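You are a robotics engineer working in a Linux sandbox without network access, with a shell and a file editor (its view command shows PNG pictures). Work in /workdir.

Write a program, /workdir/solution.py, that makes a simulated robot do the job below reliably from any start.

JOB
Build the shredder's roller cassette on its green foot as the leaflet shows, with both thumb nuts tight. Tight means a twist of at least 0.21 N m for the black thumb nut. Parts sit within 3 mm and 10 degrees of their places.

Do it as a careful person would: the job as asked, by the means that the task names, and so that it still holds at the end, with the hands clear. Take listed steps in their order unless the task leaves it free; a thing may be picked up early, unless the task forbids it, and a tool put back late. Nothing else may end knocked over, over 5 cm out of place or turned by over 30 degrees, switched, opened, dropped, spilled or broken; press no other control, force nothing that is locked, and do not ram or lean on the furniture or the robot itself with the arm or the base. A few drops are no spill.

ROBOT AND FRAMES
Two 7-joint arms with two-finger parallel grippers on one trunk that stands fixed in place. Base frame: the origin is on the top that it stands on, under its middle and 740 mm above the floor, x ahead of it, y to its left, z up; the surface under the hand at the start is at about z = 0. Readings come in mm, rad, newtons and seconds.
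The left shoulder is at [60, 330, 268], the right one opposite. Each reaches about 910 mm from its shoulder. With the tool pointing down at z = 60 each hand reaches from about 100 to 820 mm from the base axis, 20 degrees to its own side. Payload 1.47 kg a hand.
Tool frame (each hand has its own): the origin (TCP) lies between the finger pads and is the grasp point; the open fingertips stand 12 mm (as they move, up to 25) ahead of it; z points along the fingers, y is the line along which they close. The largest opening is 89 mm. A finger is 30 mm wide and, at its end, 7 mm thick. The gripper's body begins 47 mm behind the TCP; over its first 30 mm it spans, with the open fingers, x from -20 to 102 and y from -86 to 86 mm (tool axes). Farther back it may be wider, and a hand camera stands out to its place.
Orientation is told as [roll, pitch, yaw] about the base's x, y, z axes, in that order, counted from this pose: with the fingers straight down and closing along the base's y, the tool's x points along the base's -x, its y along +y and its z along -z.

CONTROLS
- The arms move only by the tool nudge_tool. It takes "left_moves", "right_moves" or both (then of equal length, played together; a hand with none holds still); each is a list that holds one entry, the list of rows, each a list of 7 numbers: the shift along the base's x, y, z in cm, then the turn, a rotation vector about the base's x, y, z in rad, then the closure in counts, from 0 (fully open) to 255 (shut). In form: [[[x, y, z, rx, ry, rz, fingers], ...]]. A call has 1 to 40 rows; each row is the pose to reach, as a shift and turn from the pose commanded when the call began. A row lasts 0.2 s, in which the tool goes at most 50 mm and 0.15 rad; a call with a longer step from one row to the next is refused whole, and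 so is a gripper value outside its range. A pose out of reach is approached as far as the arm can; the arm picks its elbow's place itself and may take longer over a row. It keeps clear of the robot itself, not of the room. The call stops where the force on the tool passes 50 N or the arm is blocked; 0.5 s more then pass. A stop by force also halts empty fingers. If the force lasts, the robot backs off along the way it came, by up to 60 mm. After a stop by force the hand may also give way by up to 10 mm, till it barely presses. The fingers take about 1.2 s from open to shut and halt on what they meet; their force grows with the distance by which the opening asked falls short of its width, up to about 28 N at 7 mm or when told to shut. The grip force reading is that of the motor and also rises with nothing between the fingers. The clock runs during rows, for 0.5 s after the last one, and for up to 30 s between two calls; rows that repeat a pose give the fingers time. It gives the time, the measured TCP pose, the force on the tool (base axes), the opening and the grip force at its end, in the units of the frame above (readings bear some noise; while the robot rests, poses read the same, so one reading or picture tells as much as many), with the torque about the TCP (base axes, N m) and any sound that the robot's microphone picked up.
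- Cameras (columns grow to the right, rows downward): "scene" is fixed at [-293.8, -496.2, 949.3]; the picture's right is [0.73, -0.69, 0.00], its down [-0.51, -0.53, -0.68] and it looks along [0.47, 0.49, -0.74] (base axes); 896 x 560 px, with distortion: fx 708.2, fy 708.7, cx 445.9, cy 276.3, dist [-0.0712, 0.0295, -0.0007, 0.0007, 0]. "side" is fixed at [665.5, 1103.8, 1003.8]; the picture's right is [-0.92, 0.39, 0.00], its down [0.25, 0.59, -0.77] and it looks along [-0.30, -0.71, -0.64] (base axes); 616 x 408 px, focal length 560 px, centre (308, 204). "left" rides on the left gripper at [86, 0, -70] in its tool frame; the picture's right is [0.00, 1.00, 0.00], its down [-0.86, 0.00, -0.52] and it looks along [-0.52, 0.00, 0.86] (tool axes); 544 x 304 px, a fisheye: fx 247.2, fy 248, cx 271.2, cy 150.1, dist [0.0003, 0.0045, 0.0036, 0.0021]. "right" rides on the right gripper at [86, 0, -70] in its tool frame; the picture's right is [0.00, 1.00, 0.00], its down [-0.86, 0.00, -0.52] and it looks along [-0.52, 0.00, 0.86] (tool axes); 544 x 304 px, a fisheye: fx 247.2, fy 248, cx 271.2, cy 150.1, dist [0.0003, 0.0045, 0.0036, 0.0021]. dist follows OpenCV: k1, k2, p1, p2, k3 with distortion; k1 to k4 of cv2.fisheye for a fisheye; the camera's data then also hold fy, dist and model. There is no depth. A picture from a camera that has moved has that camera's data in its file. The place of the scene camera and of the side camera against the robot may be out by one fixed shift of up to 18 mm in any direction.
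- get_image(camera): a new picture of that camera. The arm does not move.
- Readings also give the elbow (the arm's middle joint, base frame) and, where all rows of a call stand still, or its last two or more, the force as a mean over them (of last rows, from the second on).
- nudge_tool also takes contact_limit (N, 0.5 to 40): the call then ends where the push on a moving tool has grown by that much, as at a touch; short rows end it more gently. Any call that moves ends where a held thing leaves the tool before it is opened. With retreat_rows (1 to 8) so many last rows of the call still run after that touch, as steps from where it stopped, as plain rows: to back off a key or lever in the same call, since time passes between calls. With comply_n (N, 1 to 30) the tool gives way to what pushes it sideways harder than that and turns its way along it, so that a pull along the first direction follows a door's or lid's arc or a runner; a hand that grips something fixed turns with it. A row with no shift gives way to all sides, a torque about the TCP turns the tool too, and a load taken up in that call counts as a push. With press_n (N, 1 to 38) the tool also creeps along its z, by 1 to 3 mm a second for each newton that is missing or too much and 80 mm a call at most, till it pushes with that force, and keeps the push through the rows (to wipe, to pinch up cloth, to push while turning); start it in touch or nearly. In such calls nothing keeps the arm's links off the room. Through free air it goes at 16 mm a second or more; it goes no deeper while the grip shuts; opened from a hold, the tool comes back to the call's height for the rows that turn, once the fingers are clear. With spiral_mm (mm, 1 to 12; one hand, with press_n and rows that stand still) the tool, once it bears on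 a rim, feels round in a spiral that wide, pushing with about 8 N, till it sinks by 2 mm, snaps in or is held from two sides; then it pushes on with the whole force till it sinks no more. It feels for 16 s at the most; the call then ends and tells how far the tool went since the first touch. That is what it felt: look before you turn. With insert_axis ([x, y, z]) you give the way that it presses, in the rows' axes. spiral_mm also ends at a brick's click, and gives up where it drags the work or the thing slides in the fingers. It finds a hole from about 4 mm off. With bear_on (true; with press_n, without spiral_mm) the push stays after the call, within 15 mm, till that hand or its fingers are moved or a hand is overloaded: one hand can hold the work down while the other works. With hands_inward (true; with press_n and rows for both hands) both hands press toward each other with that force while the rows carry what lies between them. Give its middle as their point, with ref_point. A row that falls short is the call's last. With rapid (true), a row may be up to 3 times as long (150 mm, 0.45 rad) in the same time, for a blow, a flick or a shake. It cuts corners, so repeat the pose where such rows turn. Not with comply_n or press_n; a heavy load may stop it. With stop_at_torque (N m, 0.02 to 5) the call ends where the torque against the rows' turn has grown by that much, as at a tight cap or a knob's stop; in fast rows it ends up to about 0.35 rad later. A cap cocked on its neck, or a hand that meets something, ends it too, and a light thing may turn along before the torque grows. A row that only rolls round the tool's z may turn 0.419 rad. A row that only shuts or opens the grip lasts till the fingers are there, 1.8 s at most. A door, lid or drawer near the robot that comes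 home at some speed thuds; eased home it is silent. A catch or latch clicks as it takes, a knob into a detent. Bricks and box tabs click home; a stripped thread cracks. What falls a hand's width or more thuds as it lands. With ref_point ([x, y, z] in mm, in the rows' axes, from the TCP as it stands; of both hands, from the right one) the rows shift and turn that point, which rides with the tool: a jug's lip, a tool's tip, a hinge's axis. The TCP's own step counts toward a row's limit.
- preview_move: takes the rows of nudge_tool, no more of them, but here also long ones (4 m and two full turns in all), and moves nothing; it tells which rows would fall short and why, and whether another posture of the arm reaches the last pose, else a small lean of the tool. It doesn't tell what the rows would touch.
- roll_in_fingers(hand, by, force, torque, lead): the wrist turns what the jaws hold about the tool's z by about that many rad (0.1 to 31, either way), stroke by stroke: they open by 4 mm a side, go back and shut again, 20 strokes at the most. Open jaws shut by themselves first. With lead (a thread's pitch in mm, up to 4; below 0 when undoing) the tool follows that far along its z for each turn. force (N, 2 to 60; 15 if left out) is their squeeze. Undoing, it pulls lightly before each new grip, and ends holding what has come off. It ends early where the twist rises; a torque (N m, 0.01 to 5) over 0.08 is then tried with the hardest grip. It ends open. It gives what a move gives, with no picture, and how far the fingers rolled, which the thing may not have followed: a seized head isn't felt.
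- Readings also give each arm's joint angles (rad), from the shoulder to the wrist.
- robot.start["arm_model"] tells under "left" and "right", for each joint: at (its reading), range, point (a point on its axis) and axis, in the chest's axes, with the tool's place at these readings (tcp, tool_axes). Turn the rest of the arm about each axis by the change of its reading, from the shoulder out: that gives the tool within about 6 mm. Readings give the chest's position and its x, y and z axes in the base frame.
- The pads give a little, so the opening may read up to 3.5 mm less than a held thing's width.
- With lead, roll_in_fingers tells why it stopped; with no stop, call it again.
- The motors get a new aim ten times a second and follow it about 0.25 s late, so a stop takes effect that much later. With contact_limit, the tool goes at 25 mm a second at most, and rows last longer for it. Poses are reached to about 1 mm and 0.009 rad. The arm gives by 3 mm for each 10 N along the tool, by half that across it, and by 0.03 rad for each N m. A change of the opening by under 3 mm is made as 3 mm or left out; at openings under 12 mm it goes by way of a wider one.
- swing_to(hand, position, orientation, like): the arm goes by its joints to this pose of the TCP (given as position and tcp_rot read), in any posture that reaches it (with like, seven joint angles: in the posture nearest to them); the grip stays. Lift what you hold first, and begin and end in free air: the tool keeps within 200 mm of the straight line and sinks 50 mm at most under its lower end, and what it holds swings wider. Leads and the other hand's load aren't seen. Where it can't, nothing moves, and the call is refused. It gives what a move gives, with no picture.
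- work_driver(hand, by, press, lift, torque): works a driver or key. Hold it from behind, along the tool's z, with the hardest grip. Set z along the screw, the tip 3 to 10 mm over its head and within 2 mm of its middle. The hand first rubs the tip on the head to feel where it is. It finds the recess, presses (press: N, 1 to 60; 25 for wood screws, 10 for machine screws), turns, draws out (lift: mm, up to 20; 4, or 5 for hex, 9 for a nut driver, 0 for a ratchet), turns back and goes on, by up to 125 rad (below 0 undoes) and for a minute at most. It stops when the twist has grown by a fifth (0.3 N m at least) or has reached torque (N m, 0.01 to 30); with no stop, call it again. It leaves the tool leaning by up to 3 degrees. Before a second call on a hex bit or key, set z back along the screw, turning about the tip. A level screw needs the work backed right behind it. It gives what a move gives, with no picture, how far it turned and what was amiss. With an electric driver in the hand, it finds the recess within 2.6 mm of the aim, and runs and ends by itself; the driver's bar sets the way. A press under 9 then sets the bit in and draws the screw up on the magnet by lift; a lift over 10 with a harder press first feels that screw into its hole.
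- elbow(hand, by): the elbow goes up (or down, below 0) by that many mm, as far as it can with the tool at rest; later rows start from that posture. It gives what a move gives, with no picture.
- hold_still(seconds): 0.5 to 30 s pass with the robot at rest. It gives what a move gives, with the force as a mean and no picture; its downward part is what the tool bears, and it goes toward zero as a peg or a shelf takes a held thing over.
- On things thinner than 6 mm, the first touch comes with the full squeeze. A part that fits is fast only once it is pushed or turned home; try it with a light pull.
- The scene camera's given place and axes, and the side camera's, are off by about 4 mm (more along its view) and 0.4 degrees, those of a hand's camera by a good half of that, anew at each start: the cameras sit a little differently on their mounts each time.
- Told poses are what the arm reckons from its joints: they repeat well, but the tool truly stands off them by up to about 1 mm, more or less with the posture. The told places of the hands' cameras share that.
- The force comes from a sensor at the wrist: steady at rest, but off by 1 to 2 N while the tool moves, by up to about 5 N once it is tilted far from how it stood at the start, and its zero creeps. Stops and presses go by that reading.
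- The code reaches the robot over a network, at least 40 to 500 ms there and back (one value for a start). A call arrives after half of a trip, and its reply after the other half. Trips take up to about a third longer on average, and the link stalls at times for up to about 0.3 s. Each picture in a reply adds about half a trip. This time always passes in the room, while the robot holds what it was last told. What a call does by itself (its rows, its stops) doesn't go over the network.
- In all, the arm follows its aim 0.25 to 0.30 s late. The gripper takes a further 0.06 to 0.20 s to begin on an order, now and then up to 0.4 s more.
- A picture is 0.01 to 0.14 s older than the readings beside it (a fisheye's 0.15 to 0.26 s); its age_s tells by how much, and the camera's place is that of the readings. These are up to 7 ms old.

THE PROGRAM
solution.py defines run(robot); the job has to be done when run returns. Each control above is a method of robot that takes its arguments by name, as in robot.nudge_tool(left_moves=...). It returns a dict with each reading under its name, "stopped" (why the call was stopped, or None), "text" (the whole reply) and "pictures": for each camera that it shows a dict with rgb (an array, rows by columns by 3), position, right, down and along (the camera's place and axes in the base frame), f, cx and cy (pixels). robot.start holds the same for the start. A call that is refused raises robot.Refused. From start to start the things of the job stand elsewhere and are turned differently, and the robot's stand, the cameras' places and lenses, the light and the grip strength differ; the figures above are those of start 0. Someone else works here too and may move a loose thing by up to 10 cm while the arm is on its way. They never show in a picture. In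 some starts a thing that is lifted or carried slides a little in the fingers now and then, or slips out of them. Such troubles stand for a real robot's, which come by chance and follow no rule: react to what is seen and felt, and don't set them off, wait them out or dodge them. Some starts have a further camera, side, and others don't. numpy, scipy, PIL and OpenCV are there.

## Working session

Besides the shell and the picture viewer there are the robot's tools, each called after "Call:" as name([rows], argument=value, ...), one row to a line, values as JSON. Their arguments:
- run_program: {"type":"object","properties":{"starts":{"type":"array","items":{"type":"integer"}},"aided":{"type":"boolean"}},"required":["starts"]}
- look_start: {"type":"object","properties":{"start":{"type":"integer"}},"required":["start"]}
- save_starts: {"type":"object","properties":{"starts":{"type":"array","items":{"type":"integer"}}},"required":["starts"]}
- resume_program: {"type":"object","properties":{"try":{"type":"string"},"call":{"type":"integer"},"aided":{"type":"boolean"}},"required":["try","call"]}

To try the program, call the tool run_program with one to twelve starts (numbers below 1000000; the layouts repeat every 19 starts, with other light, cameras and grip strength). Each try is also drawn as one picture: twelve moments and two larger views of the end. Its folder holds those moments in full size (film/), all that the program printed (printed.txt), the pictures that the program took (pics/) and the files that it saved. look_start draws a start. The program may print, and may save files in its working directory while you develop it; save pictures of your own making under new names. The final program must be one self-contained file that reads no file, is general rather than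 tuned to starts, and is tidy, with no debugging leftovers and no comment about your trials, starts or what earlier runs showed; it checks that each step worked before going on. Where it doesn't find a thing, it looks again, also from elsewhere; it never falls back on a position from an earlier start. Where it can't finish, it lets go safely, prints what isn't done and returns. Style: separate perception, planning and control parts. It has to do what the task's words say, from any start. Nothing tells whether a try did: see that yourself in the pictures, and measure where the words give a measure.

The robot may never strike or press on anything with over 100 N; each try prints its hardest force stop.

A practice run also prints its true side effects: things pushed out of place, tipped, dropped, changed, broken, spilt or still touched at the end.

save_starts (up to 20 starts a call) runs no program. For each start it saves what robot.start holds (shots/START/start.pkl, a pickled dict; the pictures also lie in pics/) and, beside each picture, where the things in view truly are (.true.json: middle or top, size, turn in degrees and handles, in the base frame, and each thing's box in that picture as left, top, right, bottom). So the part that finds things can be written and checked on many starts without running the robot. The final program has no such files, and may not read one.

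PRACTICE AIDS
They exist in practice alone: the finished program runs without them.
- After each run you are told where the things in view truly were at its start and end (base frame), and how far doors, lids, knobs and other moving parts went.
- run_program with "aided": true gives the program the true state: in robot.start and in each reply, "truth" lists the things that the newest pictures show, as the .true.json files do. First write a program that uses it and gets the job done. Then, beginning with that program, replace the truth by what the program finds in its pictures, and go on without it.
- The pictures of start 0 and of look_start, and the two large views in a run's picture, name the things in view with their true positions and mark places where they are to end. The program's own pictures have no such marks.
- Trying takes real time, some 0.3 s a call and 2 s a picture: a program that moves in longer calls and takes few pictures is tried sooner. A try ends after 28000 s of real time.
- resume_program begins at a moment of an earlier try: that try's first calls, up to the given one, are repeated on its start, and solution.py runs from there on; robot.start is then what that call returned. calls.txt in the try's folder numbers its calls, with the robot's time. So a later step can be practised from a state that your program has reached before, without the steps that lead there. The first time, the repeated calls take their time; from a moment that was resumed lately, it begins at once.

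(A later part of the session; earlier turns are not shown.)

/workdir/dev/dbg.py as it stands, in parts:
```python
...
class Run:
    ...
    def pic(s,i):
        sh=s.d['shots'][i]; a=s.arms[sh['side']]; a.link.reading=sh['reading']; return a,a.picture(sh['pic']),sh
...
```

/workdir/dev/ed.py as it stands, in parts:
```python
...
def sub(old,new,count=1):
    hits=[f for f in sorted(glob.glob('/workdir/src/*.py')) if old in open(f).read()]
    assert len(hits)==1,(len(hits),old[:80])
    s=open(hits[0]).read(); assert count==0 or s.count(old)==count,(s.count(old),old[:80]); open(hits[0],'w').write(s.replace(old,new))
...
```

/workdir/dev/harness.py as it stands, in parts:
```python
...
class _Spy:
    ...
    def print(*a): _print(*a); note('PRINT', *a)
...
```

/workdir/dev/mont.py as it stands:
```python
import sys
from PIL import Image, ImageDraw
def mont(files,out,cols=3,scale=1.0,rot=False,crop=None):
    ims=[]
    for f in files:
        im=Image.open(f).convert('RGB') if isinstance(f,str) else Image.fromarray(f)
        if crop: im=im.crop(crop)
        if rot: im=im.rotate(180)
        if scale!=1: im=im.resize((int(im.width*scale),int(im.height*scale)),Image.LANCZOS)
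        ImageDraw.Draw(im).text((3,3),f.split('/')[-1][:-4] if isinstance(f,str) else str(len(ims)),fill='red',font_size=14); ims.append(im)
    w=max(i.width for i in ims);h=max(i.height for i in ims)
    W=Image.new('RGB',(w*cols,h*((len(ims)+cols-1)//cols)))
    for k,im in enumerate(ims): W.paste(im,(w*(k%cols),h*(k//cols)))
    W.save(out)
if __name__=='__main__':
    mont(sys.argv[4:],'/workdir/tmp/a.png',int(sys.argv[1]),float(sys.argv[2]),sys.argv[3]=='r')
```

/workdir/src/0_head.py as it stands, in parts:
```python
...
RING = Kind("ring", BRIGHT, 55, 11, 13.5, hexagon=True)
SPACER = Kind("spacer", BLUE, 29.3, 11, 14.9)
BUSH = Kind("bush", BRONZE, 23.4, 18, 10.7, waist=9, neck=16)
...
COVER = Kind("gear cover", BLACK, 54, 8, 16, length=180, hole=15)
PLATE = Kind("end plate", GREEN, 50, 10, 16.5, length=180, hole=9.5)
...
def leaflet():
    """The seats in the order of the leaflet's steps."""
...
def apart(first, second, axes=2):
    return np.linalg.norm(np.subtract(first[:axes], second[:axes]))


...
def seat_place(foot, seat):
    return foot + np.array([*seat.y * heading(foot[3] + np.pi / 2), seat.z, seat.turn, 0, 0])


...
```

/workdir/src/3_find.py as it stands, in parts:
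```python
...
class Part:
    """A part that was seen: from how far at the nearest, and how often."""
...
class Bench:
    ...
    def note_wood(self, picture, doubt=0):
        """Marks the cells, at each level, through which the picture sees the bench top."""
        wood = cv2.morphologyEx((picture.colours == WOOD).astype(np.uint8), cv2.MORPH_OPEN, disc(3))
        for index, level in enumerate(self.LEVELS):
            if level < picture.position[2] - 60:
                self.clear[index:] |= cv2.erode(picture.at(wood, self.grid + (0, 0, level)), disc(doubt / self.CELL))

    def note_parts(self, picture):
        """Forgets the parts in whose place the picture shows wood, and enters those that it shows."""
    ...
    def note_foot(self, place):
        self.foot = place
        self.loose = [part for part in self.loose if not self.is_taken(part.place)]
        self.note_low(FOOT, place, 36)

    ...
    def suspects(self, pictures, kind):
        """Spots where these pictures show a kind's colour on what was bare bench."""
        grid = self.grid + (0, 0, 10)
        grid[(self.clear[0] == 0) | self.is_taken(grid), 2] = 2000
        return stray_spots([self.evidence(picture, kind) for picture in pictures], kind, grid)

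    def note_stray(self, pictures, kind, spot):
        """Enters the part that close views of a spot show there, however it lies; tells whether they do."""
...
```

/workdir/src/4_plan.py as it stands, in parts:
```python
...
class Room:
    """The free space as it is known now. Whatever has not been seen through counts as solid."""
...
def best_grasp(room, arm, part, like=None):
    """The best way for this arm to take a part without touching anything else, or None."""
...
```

```bash
cd /workdir && cat dev/x_drop.py dev/x_d1.py dev/harness.py dev/build.py dev/lg.sh dev/show.py dev/dbg.py
```

```text
# practice only: lets each part go once, somewhere on its way, to see how the recovery copes
_thread_on = Job.thread_on; _dropped = {}; _rng = None
def _thread(self, arm, seat):
    global _rng
    if _rng is None: _rng = np.random.default_rng(int(abs(self.link.reading['time'] * 10)))
    if _dropped.get(seat, 0) >= DROPS.get(seat.kind.name, 1): return _thread_on(self, arm, seat)
    _dropped[seat] = _dropped.get(seat, 0) + 1
    way = next(w for w in ways_to_pins(Room(self.bench), arm, pose_over(arm, seat, POST_TOP + 12)) if self.can_go(arm, w))[:40]
    k = int(_rng.integers(3, max(4, int(len(way) * UPTO) - 1)))
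    rows = arm.rows(way[:k + 3]); key = next(iter(rows))
    for row in rows[key][0][k:]: row[6] = float(max(0, (FULL_OPENING - seat.kind.width - 5) / 0.349))
    self.link.call('nudge_tool', **rows); arm.parked = False
    arm.load = None; arm.opening = seat.kind.width + 5
    note('DROP', seat.kind.name, k, len(way), np.round(way[k][:3] - np.r_[arm.foot[:2], 0]))
    raise Mishap('(practice drop)')
Job.thread_on = _thread
_note_stray = Bench.note_stray; _cases = []
def _ns(self, pictures, kind, spot):
    b = copy.copy(self); b.loose = copy.deepcopy(self.loose); b.built = list(self.built); b.clear = None; b.grid = None
    ok = _note_stray(self, pictures, kind, spot)
    note('  CASE', len(_cases), ok)
    ps = []
    for p in pictures:
        ps.append(dict(rgb=p.smooth.clip(0, 255).astype(np.uint8), **{k: getattr(p, k) for k in ('position', 'axes', 'focal', 'centre', 'fisheye', 'dist', 'usable', 'colours')}))
    _cases.append(1)
    pickle.dump(dict(pictures=ps, kind=kind.name, spot=np.array(spot), foot=self.foot, found=self.loose[-1].place if ok else None, truth=_TRUTH[0],
        loose=[(p.kind.name, p.place) for p in b.loose], built=[(p.kind.name, p.place) for p in b.built]), open(f'case{len(_cases) - 1:02d}.pkl', 'wb'))
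    return ok
Bench.note_stray = _ns
_TRUTH = [None]; _look = Arm.look
def _lk(self):
    p = _look(self); _TRUTH[0] = self.link.robot.shots[-1]['truth']; return p
Arm.look = _lk
Job.screw_down = lambda self, arm, seat: None
Job.tighten = lambda self, arm, seat: (arm.let_go(10), arm.travel(line(arm.pose, raised(arm.pose, CARRY_Z))))
DROPS, UPTO = {}, 1.0
_leaflet = leaflet
def leaflet(): s = _leaflet(); return [s[2], s[13], s[14], s[15], s[16], s[17]]
DROPS = {'gear cover': 0, 'end plate': 1, 'bush': 2, 'thumb nut': 2}


# ------------------------------------------------------------------ development only
import pickle, time as _time, traceback
np.set_printoptions(precision=2, suppress=True, linewidth=200)
_LOG = []
def note(*a):
    _LOG.append(' '.join(f'{x:.2f}' if isinstance(x, (float, np.floating)) else str(x) for x in a))
    with open('log.txt', 'a') as f: f.write(_LOG[-1] + '\n')
class _Spy:
    def __init__(s, r):
        s.r = r; s.start = r.start; s.Refused = r.Refused; s.last = r.start; s.shots = []; s.n = 0; s.calls = []
    def __getattr__(s, name):
        def call(**k):
            s.n += 1
            out = getattr(s.r, name)(**k)
            if name == 'get_image':
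                c = k['camera']
                s.shots.append(dict(side=c, pic=out['pictures'][c], reading={a: b for a, b in s.last.items() if a.startswith(c + '_') or a == 'time'}, truth=out.get('truth')))
                note('    pic', len(s.shots) - 1, c, 'call', s.n)
                if out.get('truth') and c + '_position' in s.last:
                    p = np.array(s.last[c + '_position'])
                    near = sorted((t for t in out['truth'] if np.hypot(*(p[:2] - t['centre'][:2])) < 16), key=lambda t: -t['centre'][2])[:1]
                    for t in near: note('    truth', t['name'], t['centre'], t['yaw'], t['tilt'], 'tcp', p)
            elif name == 'preview_move':
                if 'would fall short' in out['text']: note('    preview', out['text'][:260].replace('\n', ' '))
            else:
                s.last = out
                s.calls.append({a: b for a, b in out.items() if a not in ('pictures', 'truth', 'text')})
                if out['stopped']: note('    stop', s.n, out['stopped'])
                for l in out['text'].split('\n'):
                    if 'sound' in l or 'heard' in l: note('    sound', s.n, l[:100])
            return out
        return call
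_run = run
def run(robot):
    spy = _Spy(robot); t0 = _time.time(); c0 = _time.process_time()
    global print
    _print = print
    def print(*a): _print(*a); note('PRINT', *a)
    try: _run(spy)
    except Exception: print(traceback.format_exc()[-1200:])
    finally:
        print('sim %.0f s, real %.0f s, cpu %.0f s, %d calls, %d pics' % (spy.last['time'], _time.time() - t0, _time.process_time() - c0, spy.n, len(spy.shots)))
        pickle.dump(dict(shots=spy.shots, start=robot.start, calls=spy.calls), open('shots.pkl', 'wb'))
import sys,glob,re
s=''.join(open(f).read() for f in sorted(glob.glob('/workdir/src/*.py')))
if 'final' in sys.argv: s=''.join(l for l in s.splitlines(True) if not l.rstrip().endswith('#D'))
else:
    for f in sys.argv[1:]: s+='\n'+open(f).read()
    s+=open('/workdir/dev/harness.py').read()
compile(s,'s','exec'); open('/workdir/solution.py','w').write(s); print(s.count('\n'),'lines')
#!/bin/bash
# compact log: lg.sh RUN [width] [drop-regex]
grep -vE "${3:-zzzz}" /workdir/runs/$1/log.txt | sed -e 's/; the commanded pose.*//' -e 's/stopped in //' -e 's/the force on the tool changed by as much as was asked/touch/' -e 's/ (\(left\|right\) hand)//' -e 's/ call [0-9]*//' -e 's/  */ /g' -e 's/ribbed steel //;s/cream //' -e 's/-\?0\. /0 /g;s/\[ /[/g;s/ \]/]/g' | tr '\n' '|' | sed -e 's/|STEP/\nSTEP/g' -e 's/| pic \([0-9]*\) [a-z]*/|#\1/g' | cut -c1-${2:-1500}
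from lib import *
run=f'/workdir/runs/{sys.argv[1]}'; d=pickle.load(open(run+'/shots.pkl','rb'))
idx=[]
for a in sys.argv[4:]:
    idx+=list(range(int(a.split('-')[0]),int(a.split('-')[-1])+1))
ims=[]
for i in idx:
    if i>=len(d['shots']): continue
    im=np.array(d['shots'][i]['pic']['rgb'])[:,112:432].copy() if sys.argv[2][0]=='c' else np.array(d['shots'][i]['pic']['rgb']).copy()
    cv2.putText(im,str(i),(30,16),0,.5,(255,255,0),1); ims.append(im)
mont(ims,'/workdir/tmp/a.png',int(sys.argv[2].lstrip('c')),float(sys.argv[3]))
from lib import *
import re
loadsrc(globals(),'9')
class Run:
    def __init__(s,name):
        s.dir=f'/workdir/runs/{name}'; s.d=pickle.load(open(s.dir+'/shots.pkl','rb')); s.log=open(s.dir+'/log.txt').read().split('\n')
        class R: pass
        r=R(); r.start=s.d['start']; s.job=Job(r); s.arms={a.side:a for a in s.job.arms}
        for l in s.log:
            if l.startswith('gauge'):
                v=list(map(float,re.findall(r'-?\d+\.?\d*',l))); a=s.arms[l.split()[1]]; a.foot=np.array([v[0],v[1],0,deg(v[2]),0,0]); a.mount=np.array(v[3:9])
    def pic(s,i):
        sh=s.d['shots'][i]; a=s.arms[sh['side']]; a.link.reading=sh['reading']; return a,a.picture(sh['pic']),sh
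def overlay(p,sets,centre,half=75,z=4,cols=((255,0,0),(0,255,255),(255,255,0))):
    c=np.clip(np.round(centre).astype(int),half,[544-half,304-half]); im=cv2.resize(np.clip(p.smooth,0,255).astype(np.uint8)[c[1]-half:c[1]+half,c[0]-half:c[0]+half],None,fx=z,fy=z,interpolation=cv2.INTER_CUBIC)
    for P,col in zip(sets,cols):
        for q in P-c+half: cv2.circle(im,(int(((q[0]+.5)*z-.5)*16),int(((q[1]+.5)*z-.5)*16)),18,col,-1,cv2.LINE_AA,4)
    return im
def model_px(p,kind,place): return p.project(put(visible(partial(part_edges,kind),p,place),place)[0])
```

```bash
cd /workdir && python3 dev/build.py dev/x_drop.py dev/x_d1.py
```

```text
1776 lines
```

Call:
run_program(starts=[1,3,6,8], aided=true)

```text
start 1: the program ran to its end; ended at 178 s after 100 calls; force stops 0; side effects: none; picture: runs/030_start1/film.png
truly, at the start (base frame, mm): cream gear middle [376.0, 214.0, 6.0], turned 78.0 degrees; cream gear middle [242.0, 281.0, 6.0], turned -6.0 degrees; black gear cover middle [361.0, -234.0, 4.0], turned 51.0 degrees; ribbed steel ring middle [339.0, 303.0, 6.0], turned 16.0 degrees; blue spacer middle [508.0, -23.0, 6.0], turned 115.0 degrees; ribbed steel ring middle [415.0, 55.0, 6.0], turned -178.0 degrees; blue spacer middle [287.0, -94.0, 6.0], turned 172.0 degrees; ribbed steel ring middle [266.0, 394.0, 6.0], turned -53.0 degrees; blue spacer middle [384.0, -73.0, 6.0], turned -112.0 degrees; ribbed steel ring middle [214.0, 158.0, 6.0], turned 73.0 degrees; blue spacer middle [495.0, -206.0, 6.0], turned -100.0 degrees; ribbed steel ring middle [428.0, 306.0, 6.0], turned 82.0 degrees; blue spacer middle [229.0, -161.0, 6.0], turned -25.0 degrees; green end plate middle [304.0, -457.0, 5.0], turned 105.0 degrees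; bronze bush middle [447.0, 469.0, 9.0], turned 170.0 degrees; bronze bush middle [232.0, 64.0, 9.0], turned -48.0 degrees
truly, at the end (base frame, mm): cream gear middle [376.0, 214.0, 6.0], turned 78.0 degrees; cream gear middle [242.0, 281.0, 6.0], turned -6.0 degrees; black gear cover middle [330.0, 50.0, 35.0], turned 90.0 degrees; ribbed steel ring middle [339.0, 303.0, 6.0], turned 16.0 degrees; blue spacer middle [508.0, -23.0, 6.0], turned 115.0 degrees; ribbed steel ring middle [415.0, 55.0, 6.0], turned -178.0 degrees; blue spacer middle [287.0, -94.0, 6.0], turned 172.0 degrees; ribbed steel ring middle [266.0, 394.0, 6.0], turned -53.0 degrees; blue spacer middle [384.0, -73.0, 6.0], turned -112.0 degrees; ribbed steel ring middle [214.0, 158.0, 6.0], turned 73.0 degrees; blue spacer middle [495.0, -206.0, 6.0], turned -100.0 degrees; ribbed steel ring middle [428.0, 306.0, 6.0], turned 82.0 degrees; blue spacer middle [229.0, -161.0, 6.0], turned -25.0 degrees; green end plate middle [305.0, -455.0, 5.0], turned 105.0 degrees; bronze bush middle [447.0, 469.0, 9.0], turned 170.0 degrees; bronze bush middle [232.0, 64.0, 9.0], turned -48.0 degrees
Trying again, as (practice drop).
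Traceback (most recent call last):
  File "solution.py", line 1772, in run
    try: _run(spy)
         ~~~~^^^^^
  File "solution.py", line 1685, in run
    job.build()
    ~~~~~~~~~^^
  File "solution.py", line 1671, in build
    self.fill(seat)
    ~~~~~~~~~^^^^^^
  File "solution.py", line 1652, in fill
    place = self.take_stock(self.active, seat) if attempt else None
            ~~~~~~~~~~~~~~~^^^^^^^^^^^^^^^^^^^
  File "solution.py", line 1644, in take_stock
    self.track_down(seat.kind, spot)
    ~~~~~~~~~~~~~~~^^^^^^^^^^^^^^^^^
  File "solution.py", line 1359, in track_down
    spots += [self.bench.foot] * (apart(spot, self.bench.foot) < 220)
             ~~~~~~~~~~~~~~~~~~^~~~~~~~~~~~~~~~~~~~~~~~~~~~~~~~~~~~~~
TypeError: can't multiply sequence by non-int of type 'numpy.bool'

sim 178 s, real 190 s, cpu 38 s, 100 calls, 30 pics

start 3: the program ran to its end; ended at 191 s after 103 calls; force stops 0; side effects: none; picture: runs/030_start3/film.png
truly, at the start (base frame, mm): cream gear middle [241.0, 199.0, 6.0], turned -145.0 degrees; cream gear middle [296.0, 406.0, 6.0], turned 98.0 degrees; black gear cover middle [359.0, -282.0, 4.0], turned -101.0 degrees; ribbed steel ring middle [286.0, 486.0, 6.0], turned -93.0 degrees; blue spacer middle [102.0, -208.0, 6.0], turned 49.0 degrees; ribbed steel ring middle [418.0, 227.0, 6.0], turned 43.0 degrees; blue spacer middle [162.0, -107.0, 6.0], turned 89.0 degrees; ribbed steel ring middle [99.0, 193.0, 6.0], turned -136.0 degrees; blue spacer middle [391.0, -133.0, 6.0], turned 28.0 degrees; ribbed steel ring middle [448.0, 396.0, 6.0], turned -78.0 degrees; blue spacer middle [163.0, 42.0, 6.0], turned -80.0 degrees; ribbed steel ring middle [607.0, 295.0, 6.0], turned -102.0 degrees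; blue spacer middle [425.0, -18.0, 6.0], turned -156.0 degrees; green end plate middle [511.0, -323.0, 5.0], turned -96.0 degrees; bronze bush middle [192.0, 303.0, 9.0], turned 106.0 degrees; bronze bush middle [478.0, 19.0, 9.0], turned -37.0 degrees
truly, at the end (base frame, mm): cream gear middle [241.0, 199.0, 6.0], turned -145.0 degrees; cream gear middle [296.0, 406.0, 6.0], turned 98.0 degrees; black gear cover middle [330.0, 50.0, 35.0], turned -90.0 degrees; ribbed steel ring middle [286.0, 486.0, 6.0], turned -93.0 degrees; blue spacer middle [102.0, -208.0, 6.0], turned 49.0 degrees; ribbed steel ring middle [418.0, 227.0, 6.0], turned 43.0 degrees; blue spacer middle [162.0, -107.0, 6.0], turned 89.0 degrees; ribbed steel ring middle [99.0, 193.0, 6.0], turned -136.0 degrees; blue spacer middle [391.0, -133.0, 6.0], turned 28.0 degrees; ribbed steel ring middle [448.0, 396.0, 6.0], turned -78.0 degrees; blue spacer middle [163.0, 42.0, 6.0], turned -80.0 degrees; ribbed steel ring middle [607.0, 295.0, 6.0], turned -102.0 degrees; blue spacer middle [425.0, -18.0, 6.0], turned -156.0 degrees; green end plate middle [257.0, -171.0, 5.0], turned -89.0 degrees; bronze bush middle [192.0, 303.0, 9.0], turned 106.0 degrees; bronze bush middle [478.0, 19.0, 9.0], turned -37.0 degrees
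Trying again, as (practice drop).
Traceback (most recent call last):
  File "solution.py", line 1772, in run
    try: _run(spy)
         ~~~~^^^^^
  File "solution.py", line 1685, in run
    job.build()
    ~~~~~~~~~^^
  File "solution.py", line 1671, in build
    self.fill(seat)
    ~~~~~~~~~^^^^^^
  File "solution.py", line 1652, in fill
    place = self.take_stock(self.active, seat) if attempt else None
            ~~~~~~~~~~~~~~~^^^^^^^^^^^^^^^^^^^
  File "solution.py", line 1644, in take_stock
    self.track_down(seat.kind, spot)
    ~~~~~~~~~~~~~~~^^^^^^^^^^^^^^^^^
  File "solution.py", line 1359, in track_down
    spots += [self.bench.foot] * (apart(spot, self.bench.foot) < 220)
             ~~~~~~~~~~~~~~~~~~^~~~~~~~~~~~~~~~~~~~~~~~~~~~~~~~~~~~~~
TypeError: can't multiply sequence by non-int of type 'numpy.bool'

sim 191 s, real 206 s, cpu 35 s, 103 calls, 30 pics

start 6: the program ran to its end; ended at 225 s after 122 calls; force stops 0; side effects: none; picture: runs/030_start6/film.png
truly, at the start (base frame, mm): cream gear middle [475.0, 154.0, 6.0], turned -90.0 degrees; cream gear middle [275.0, 199.0, 6.0], turned 132.0 degrees; black gear cover middle [234.0, -235.0, 4.0], turned 51.0 degrees; ribbed steel ring middle [186.0, 308.0, 6.0], turned -166.0 degrees; blue spacer middle [565.0, -234.0, 6.0], turned -116.0 degrees; ribbed steel ring middle [158.0, 27.0, 6.0], turned -97.0 degrees; blue spacer middle [435.0, -14.0, 6.0], turned 9.0 degrees; ribbed steel ring middle [370.0, 220.0, 6.0], turned -85.0 degrees; blue spacer middle [506.0, -60.0, 6.0], turned 18.0 degrees; ribbed steel ring middle [568.0, 410.0, 6.0], turned 112.0 degrees; blue spacer middle [239.0, -19.0, 6.0], turned -4.0 degrees; ribbed steel ring middle [389.0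, 373.0, 6.0], turned 66.0 degrees; blue spacer middle [562.0, -302.0, 6.0], turned 146.0 degrees; green end plate middle [429.0, -159.0, 5.0], turned -98.0 degrees; bronze bush middle [302.0, 372.0, 9.0], turned 130.0 degrees; bronze bush middle [179.0, 432.0, 9.0], turned 111.0 degrees
truly, at the end (base frame, mm): cream gear middle [475.0, 154.0, 6.0], turned -90.0 degrees; cream gear middle [275.0, 199.0, 6.0], turned 132.0 degrees; black gear cover middle [330.0, 50.0, 35.0], turned 90.0 degrees; ribbed steel ring middle [186.0, 308.0, 6.0], turned -166.0 degrees; blue spacer middle [565.0, -234.0, 6.0], turned -116.0 degrees; ribbed steel ring middle [158.0, 27.0, 6.0], turned -97.0 degrees; blue spacer middle [435.0, -14.0, 6.0], turned 9.0 degrees; ribbed steel ring middle [370.0, 220.0, 6.0], turned -85.0 degrees; blue spacer middle [506.0, -60.0, 6.0], turned 18.0 degrees; ribbed steel ring middle [568.0, 410.0, 6.0], turned 112.0 degrees; blue spacer middle [239.0, -19.0, 6.0], turned -4.0 degrees; ribbed steel ring middle [389.0, 373.0, 6.0], turned 66.0 degrees; blue spacer middle [562.0, -302.0, 6.0], turned 146.0 degrees; green end plate middle [422.0, -159.0, 5.0], turned -96.0 degrees; bronze bush middle [302.0, 372.0, 9.0], turned 130.0 degrees; bronze bush middle [179.0, 432.0, 9.0], turned 111.0 degrees
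Trying again, as (practice drop).
Traceback (most recent call last):
  File "solution.py", line 1772, in run
    try: _run(spy)
         ~~~~^^^^^
  File "solution.py", line 1685, in run
    job.build()
    ~~~~~~~~~^^
  File "solution.py", line 1671, in build
    self.fill(seat)
    ~~~~~~~~~^^^^^^
  File "solution.py", line 1652, in fill
    place = self.take_stock(self.active, seat) if attempt else None
            ~~~~~~~~~~~~~~~^^^^^^^^^^^^^^^^^^^
  File "solution.py", line 1644, in take_stock
    self.track_down(seat.kind, spot)
    ~~~~~~~~~~~~~~~^^^^^^^^^^^^^^^^^
  File "solution.py", line 1359, in track_down
    spots += [self.bench.foot] * (apart(spot, self.bench.foot) < 220)
             ~~~~~~~~~~~~~~~~~~^~~~~~~~~~~~~~~~~~~~~~~~~~~~~~~~~~~~~~
TypeError: can't multiply sequence by non-int of type 'numpy.bool'

sim 225 s, real 239 s, cpu 47 s, 122 calls, 37 pics

start 8: the program ran to its end; ended at 183 s after 98 calls; force stops 0; side effects: none; picture: runs/030_start8/film.png
truly, at the start (base frame, mm): cream gear middle [463.0, 191.0, 6.0], turned -17.0 degrees; cream gear middle [258.0, 331.0, 6.0], turned -110.0 degrees; black gear cover middle [313.0, -122.0, 4.0], turned -95.0 degrees; ribbed steel ring middle [127.0, 435.0, 6.0], turned -91.0 degrees; blue spacer middle [179.0, 0.0, 6.0], turned -78.0 degrees; ribbed steel ring middle [210.0, 113.0, 6.0], turned 114.0 degrees; blue spacer middle [449.0, 12.0, 6.0], turned 81.0 degrees; ribbed steel ring middle [358.0, 297.0, 6.0], turned -107.0 degrees; blue spacer middle [125.0, 21.0, 6.0], turned 21.0 degrees; ribbed steel ring middle [313.0, 438.0, 6.0], turned -107.0 degrees; blue spacer middle [523.0, -32.0, 6.0], turned 80.0 degrees; ribbed steel ring middle [467.0, 351.0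, 6.0], turned 17.0 degrees; blue spacer middle [333.0, -256.0, 6.0], turned 46.0 degrees; green end plate middle [562.0, -165.0, 5.0], turned 90.0 degrees; bronze bush middle [252.0, 205.0, 9.0], turned -148.0 degrees; bronze bush middle [516.0, 477.0, 9.0], turned 89.0 degrees
truly, at the end (base frame, mm): cream gear middle [463.0, 191.0, 6.0], turned -17.0 degrees; cream gear middle [258.0, 331.0, 6.0], turned -110.0 degrees; black gear cover middle [330.0, 100.0, 35.0], turned -90.0 degrees; ribbed steel ring middle [127.0, 435.0, 6.0], turned -91.0 degrees; blue spacer middle [179.0, 0.0, 6.0], turned -78.0 degrees; ribbed steel ring middle [210.0, 113.0, 6.0], turned 114.0 degrees; blue spacer middle [449.0, 12.0, 6.0], turned 81.0 degrees; ribbed steel ring middle [358.0, 297.0, 6.0], turned -107.0 degrees; blue spacer middle [125.0, 21.0, 6.0], turned 21.0 degrees; ribbed steel ring middle [313.0, 438.0, 6.0], turned -107.0 degrees; blue spacer middle [523.0, -32.0, 6.0], turned 80.0 degrees; ribbed steel ring middle [467.0, 351.0, 6.0], turned 17.0 degrees; blue spacer middle [333.0, -256.0, 6.0], turned 46.0 degrees; green end plate middle [327.0, -138.0, 5.0], turned 90.0 degrees; bronze bush middle [252.0, 205.0, 9.0], turned -148.0 degrees; bronze bush middle [516.0, 477.0, 9.0], turned 89.0 degrees
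Trying again, as (practice drop).
Traceback (most recent call last):
  File "solution.py", line 1772, in run
    try: _run(spy)
         ~~~~^^^^^
  File "solution.py", line 1685, in run
    job.build()
    ~~~~~~~~~^^
  File "solution.py", line 1671, in build
    self.fill(seat)
    ~~~~~~~~~^^^^^^
  File "solution.py", line 1652, in fill
    place = self.take_stock(self.active, seat) if attempt else None
            ~~~~~~~~~~~~~~~^^^^^^^^^^^^^^^^^^^
  File "solution.py", line 1644, in take_stock
    self.track_down(seat.kind, spot)
    ~~~~~~~~~~~~~~~^^^^^^^^^^^^^^^^^
  File "solution.py", line 1359, in track_down
    spots += [self.bench.foot] * (apart(spot, self.bench.foot) < 220)
             ~~~~~~~~~~~~~~~~~~^~~~~~~~~~~~~~~~~~~~~~~~~~~~~~~~~~~~~~
TypeError: can't multiply sequence by non-int of type 'numpy.bool'

sim 182 s, real 192 s, cpu 35 s, 98 calls, 29 pics
```

```bash
cd /workdir/dev && cat lib.py ed.py && python3 - <<'E'
from ed import *
sub("        spots += [self.bench.foot] * (apart(spot, self.bench.foot) < 220)\n", "        spots += [self.bench.foot] if apart(spot, self.bench.foot) < 220 else []\n")
E
bash lg.sh 030_start3 900 | tail -3
```

```text
import sys,glob,pickle,os,time
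sys.path.insert(0,'/workdir/dev')
import numpy as np, cv2
from mont import mont
from cam import truth
def source(upto='9'):
    return ''.join(open(f).read() for f in sorted(glob.glob('/workdir/src/*.py')) if os.path.basename(f)[0]<=upto)
def loadsrc(g,upto='9'):
    for f in sorted(glob.glob('/workdir/src/*.py')):
        if os.path.basename(f)[0]<=upto: exec(compile(open(f).read(),f,'exec'),g)
np.set_printoptions(precision=2, suppress=True, linewidth=200)
def note(*a): print(*[f'{x:.2f}' if isinstance(x,(float,np.floating)) else x for x in a])
import glob
def sub(old,new,count=1):
    hits=[f for f in sorted(glob.glob('/workdir/src/*.py')) if old in open(f).read()]
    assert len(hits)==1,(len(hits),old[:80])
    s=open(hits[0]).read(); assert count==0 or s.count(old)==count,(s.count(old),old[:80]); open(hits[0],'w').write(s.replace(old,new))
def redef(name,new):
    """replace a top-level def/class or a method (name like '    def foo') up to the next def of the same depth"""
    import re
    hits=[f for f in sorted(glob.glob('/workdir/src/*.py')) if '\n'+name+'(' in open(f).read()]
    assert len(hits)==1,(len(hits),name)
    s=open(hits[0]).read(); a=s.index('\n'+name+'(')+1; ind=len(name)-len(name.lstrip())
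    m=re.compile(r'\n+(?= {0,%d}[^ \n])'%ind).search(s,s.index(':\n',a))
    b=m.start() if m else len(s.rstrip('\n'))
    open(hits[0],'w').write(s[:a]+new.strip('\n')+s[b:])
STEP gear cover 0 31 121.80|#24| truth black gear cover [359.0, -282.0, 4.0] -101.00 0 tcp [360 -280.8 85.7]| closer [360.37 -282.78 0 2.95 0 0] [360.37 -282.78 23.4 -1.76 0] 70 1.36| grip 54.0 21.3 [-0.27 -0.12 -0.3 0 -0.01]| carry 22 55.10|#25| truth black gear cover [331.0, 50.0, 137.0] -90.00 1 tcp [330.9 49.6 155.9]| in hand [0.69 0.61 0.61 0.53 0.53] [0.05 1.47 -0.11 -0.14 0.25]| lowered 53.39 [0 0.1 -0.4 0 0]|#26| truth black gear cover [330.0, 50.0, 35.0] -90.00 0 tcp [330.4 49.8 174.4]| on pins 0.98 1.00 0.53 0.03
STEP end plate 0 96 161.90|#27| truth green end plate [511.0, -323.0, 5.0] -96.00 0 tcp [512.5 -322.4 86.2]| closer [511.5 -322.97 0 3.04 0 0] [511.5 -322.97 24.05 -1.67 0] 66 1.53| grip 50.0 22.2 [0.3 -0.33 0.35 0 -0.01]|DROP end plate 16 31 [-82. -211. 56.]|PRINT Trying again, as (practice drop).
STEP end plate 0 96 181.20|#28|#29|PRINT Traceback (most recentlast):| File "solution.py", line 1772, in run| try: _run(spy)| ~~~~^^^^^| File "solution.py", line 1685, in run| job.build()| ~~~~~~~~~^^| File "solution.py", line 1671, in build| self.fill(seat)| ~~~~~~~~~^^^^^^| File "solution.py", line 1652, in fill| place = self.take_stock(self.active, seat) if attempt else None| ~~~~~~~~~~~~~~~^^^^^^^^^^^^^^^^^^^| File "solution.py", line 1644, in take_stock| self.track_down(seat.kind, spot)| ~~~~~~~~~~~~~~~^^^^^^^^^^^^^^^^^| File "solution.py", line 1359, in track_down| spots += [self.bench.foot] * (apart(spot, self.bench.foot) < 220)| ~~~~~~~~~~~~~~~~~~^~~~~~~~~~~~~~~~~~~~~~~~~~~~~~~~~~~~~~|TypeError: can't multiply sequence by non-int of type 'numpy.bool'||PRINT sim 191 s, real 206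 s, cpu 35 s, 103 calls, 30 pics|
```

```bash
cd /workdir/dev && cat > t4.py <<'E'
from dbg import *
r=Run('030_start3'); job=r.job; b=job.bench
pics=[r.pic(i) for i in range(len(r.d['shots']))]
b.note_foot(r.arms['left'].foot)
for a,p,sh in pics[:27]:
    b.note_wood(p); b.note_parts(p)
print([(p.kind.name,p.place[:2].round(),p.sightings) for p in b.loose])
b.loose=[p for p in b.loose if p.kind is not PLATE and p.kind is not COVER]
b.built.append(Part(COVER,seat_place(b.foot,leaflet()[2])))
ps=[p for a,p,sh in pics[28:30]]
t=time.time(); spots=b.suspects(ps,PLATE); print(spots,time.time()-t)
t=time.time(); print(b.note_stray(ps,PLATE,spots[0]), b.loose[-1],time.time()-t)
for kind,place in [(BUSH,np.array([420,-60,18,0,np.pi,0])),(BUSH,np.array([420,-60,11,0,1.9,0])),(SPACER,np.array([420,-60,14.6,0,1.57,0])),(RING,np.array([420,-60,8,0,0.3,0])),(PLATE,np.array([520,-160,8,0.3,0.1,0]))]:
    part=Part(kind,place.astype(float),250,2); b.loose.append(part)
    room=Room(b,without=part)
    for arm in job.arms:
        arm.link.reading=r.d['calls'][-1]
        t=time.time(); g=best_grasp(room,arm,part); print(kind.name,arm.side,g and (np.array(g.pose),g.opening,g.down_at,g.cost),time.time()-t)
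    b.loose.remove(part)
E
python3 t4.py
```

```text
[('thumb nut', array([786., 394.]), 1), ('ring', array([798., 355.]), 1), ('ring', array([449., 396.]), 5), ('ring', array([608., 295.]), 7), ('spacer', array([ 102., -209.]), 6), ('gear', array([297., 405.]), 7), ('ring', array([287., 485.]), 5), ('ring', array([ 98., 192.]), 9), ('spacer', array([ 164., -108.]), 11), ('gear cover', array([ 360., -283.]), 6), ('end plate', array([ 512., -322.]), 6), ('spacer', array([426., -19.]), 19), ('bush', array([479.,  19.]), 18), ('thumb nut', array([441.,  75.]), 15), ('gear', array([241., 199.]), 14), ('ring', array([418., 227.]), 12), ('spacer', array([163.,  41.]), 13), ('spacer', array([ 393., -133.]), 13), ('bush', array([191., 302.]), 11), ('thumb nut', array([420., 145.]), 14)]
[array([ 258.58, -171.79,   10.  ])] 0.2117903232574463
  stray end plate [ 264.13 -160.25   40.79] [(np.float64(0.92), np.float64(0.3), 0), (np.float64(0.92), np.float64(0.3), 0), (np.float64(0.92), np.float64(0.3), 0), (np.float64(0.92), np.float64(0.3), 0), (np.float64(0.92), np.float64(0.3), 0)]
True Part(kind=Kind(name='end plate', colour=16, width=50, height=10, bore=16.5, waist=0, neck=0, length=180, hole=9.5, hexagon=False), place=array([ 258.13, -170.75,    0.  ,    0.02,    0.  ,    0.  ]), distance=250, sightings=2) 1.0784649848937988
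bush left (array([415.72, -64.28,  30.51,   0.79,  -0.6 ]), 39, np.float64(0.9), np.float64(24.851286008004163)) 0.3522500991821289
bush right (array([423.03, -65.24,  30.51,  -4.19,  -0.6 ]), 39, np.float64(0.9), np.float64(24.77924623775418)) 0.43007516860961914
bush left (array([420.  , -78.83,  24.62,   1.57,  -0.6 ]), 39, np.float64(0.9), np.float64(10.338700178233346)) 0.03285574913024902
bush right (array([420.  , -78.83,  24.62,  -4.71,  -0.6 ]), 39, np.float64(0.9), np.float64(7.83873061974159)) 0.04138517379760742
spacer left (array([420.  , -71.42,  30.27,   1.57,  -0.6 ]), 45, np.float64(0.9), np.float64(5.837483334673748)) 0.03404712677001953
spacer right (array([420.  , -71.42,  30.27,  -4.71,  -0.6 ]), 45, np.float64(0.9), np.float64(3.560898615467855)) 0.04106473922729492
ring left (array([420.  , -61.63,  28.97,   1.83,   0.  ]), 71, np.float64(0.290351724571419), np.float64(0.9536118810912809)) 0.3172430992126465
ring right (array([420.  , -61.63,  28.97,  -1.31,   0.  ]), 71, np.float64(-0.2903517245714188), np.float64(1.0150186750039412)) 0.4001443386077881
end plate left (array([495.41, -81.4 ,  29.84,   1.87,   0.8 ]), 55, np.float64(0.8955196933079507), np.float64(14.290806809929979)) 3.236616373062134
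end plate right (array([ 544.68, -239.89,   25.26,   -4.41,   -0.2 ]), 59, np.float64(-0.10448030669204944), np.float64(12.309951584650083)) 5.119628429412842
```

```bash
cd /workdir && sed -i 's/note("  stray", kind.name, spot, .*#D/note("  stray", kind.name, spot, " ".join(f"{m:.2f}\/{place_at(n)[2]:.0f}\/{np.degrees(np.arccos(turn_of(place_at(n))[2, 2])):.0f}" for m, n in fine))  #D/' src/3_find.py && python3 dev/build.py dev/x_drop.py dev/x_d1.py
```

```text
1776 lines
```

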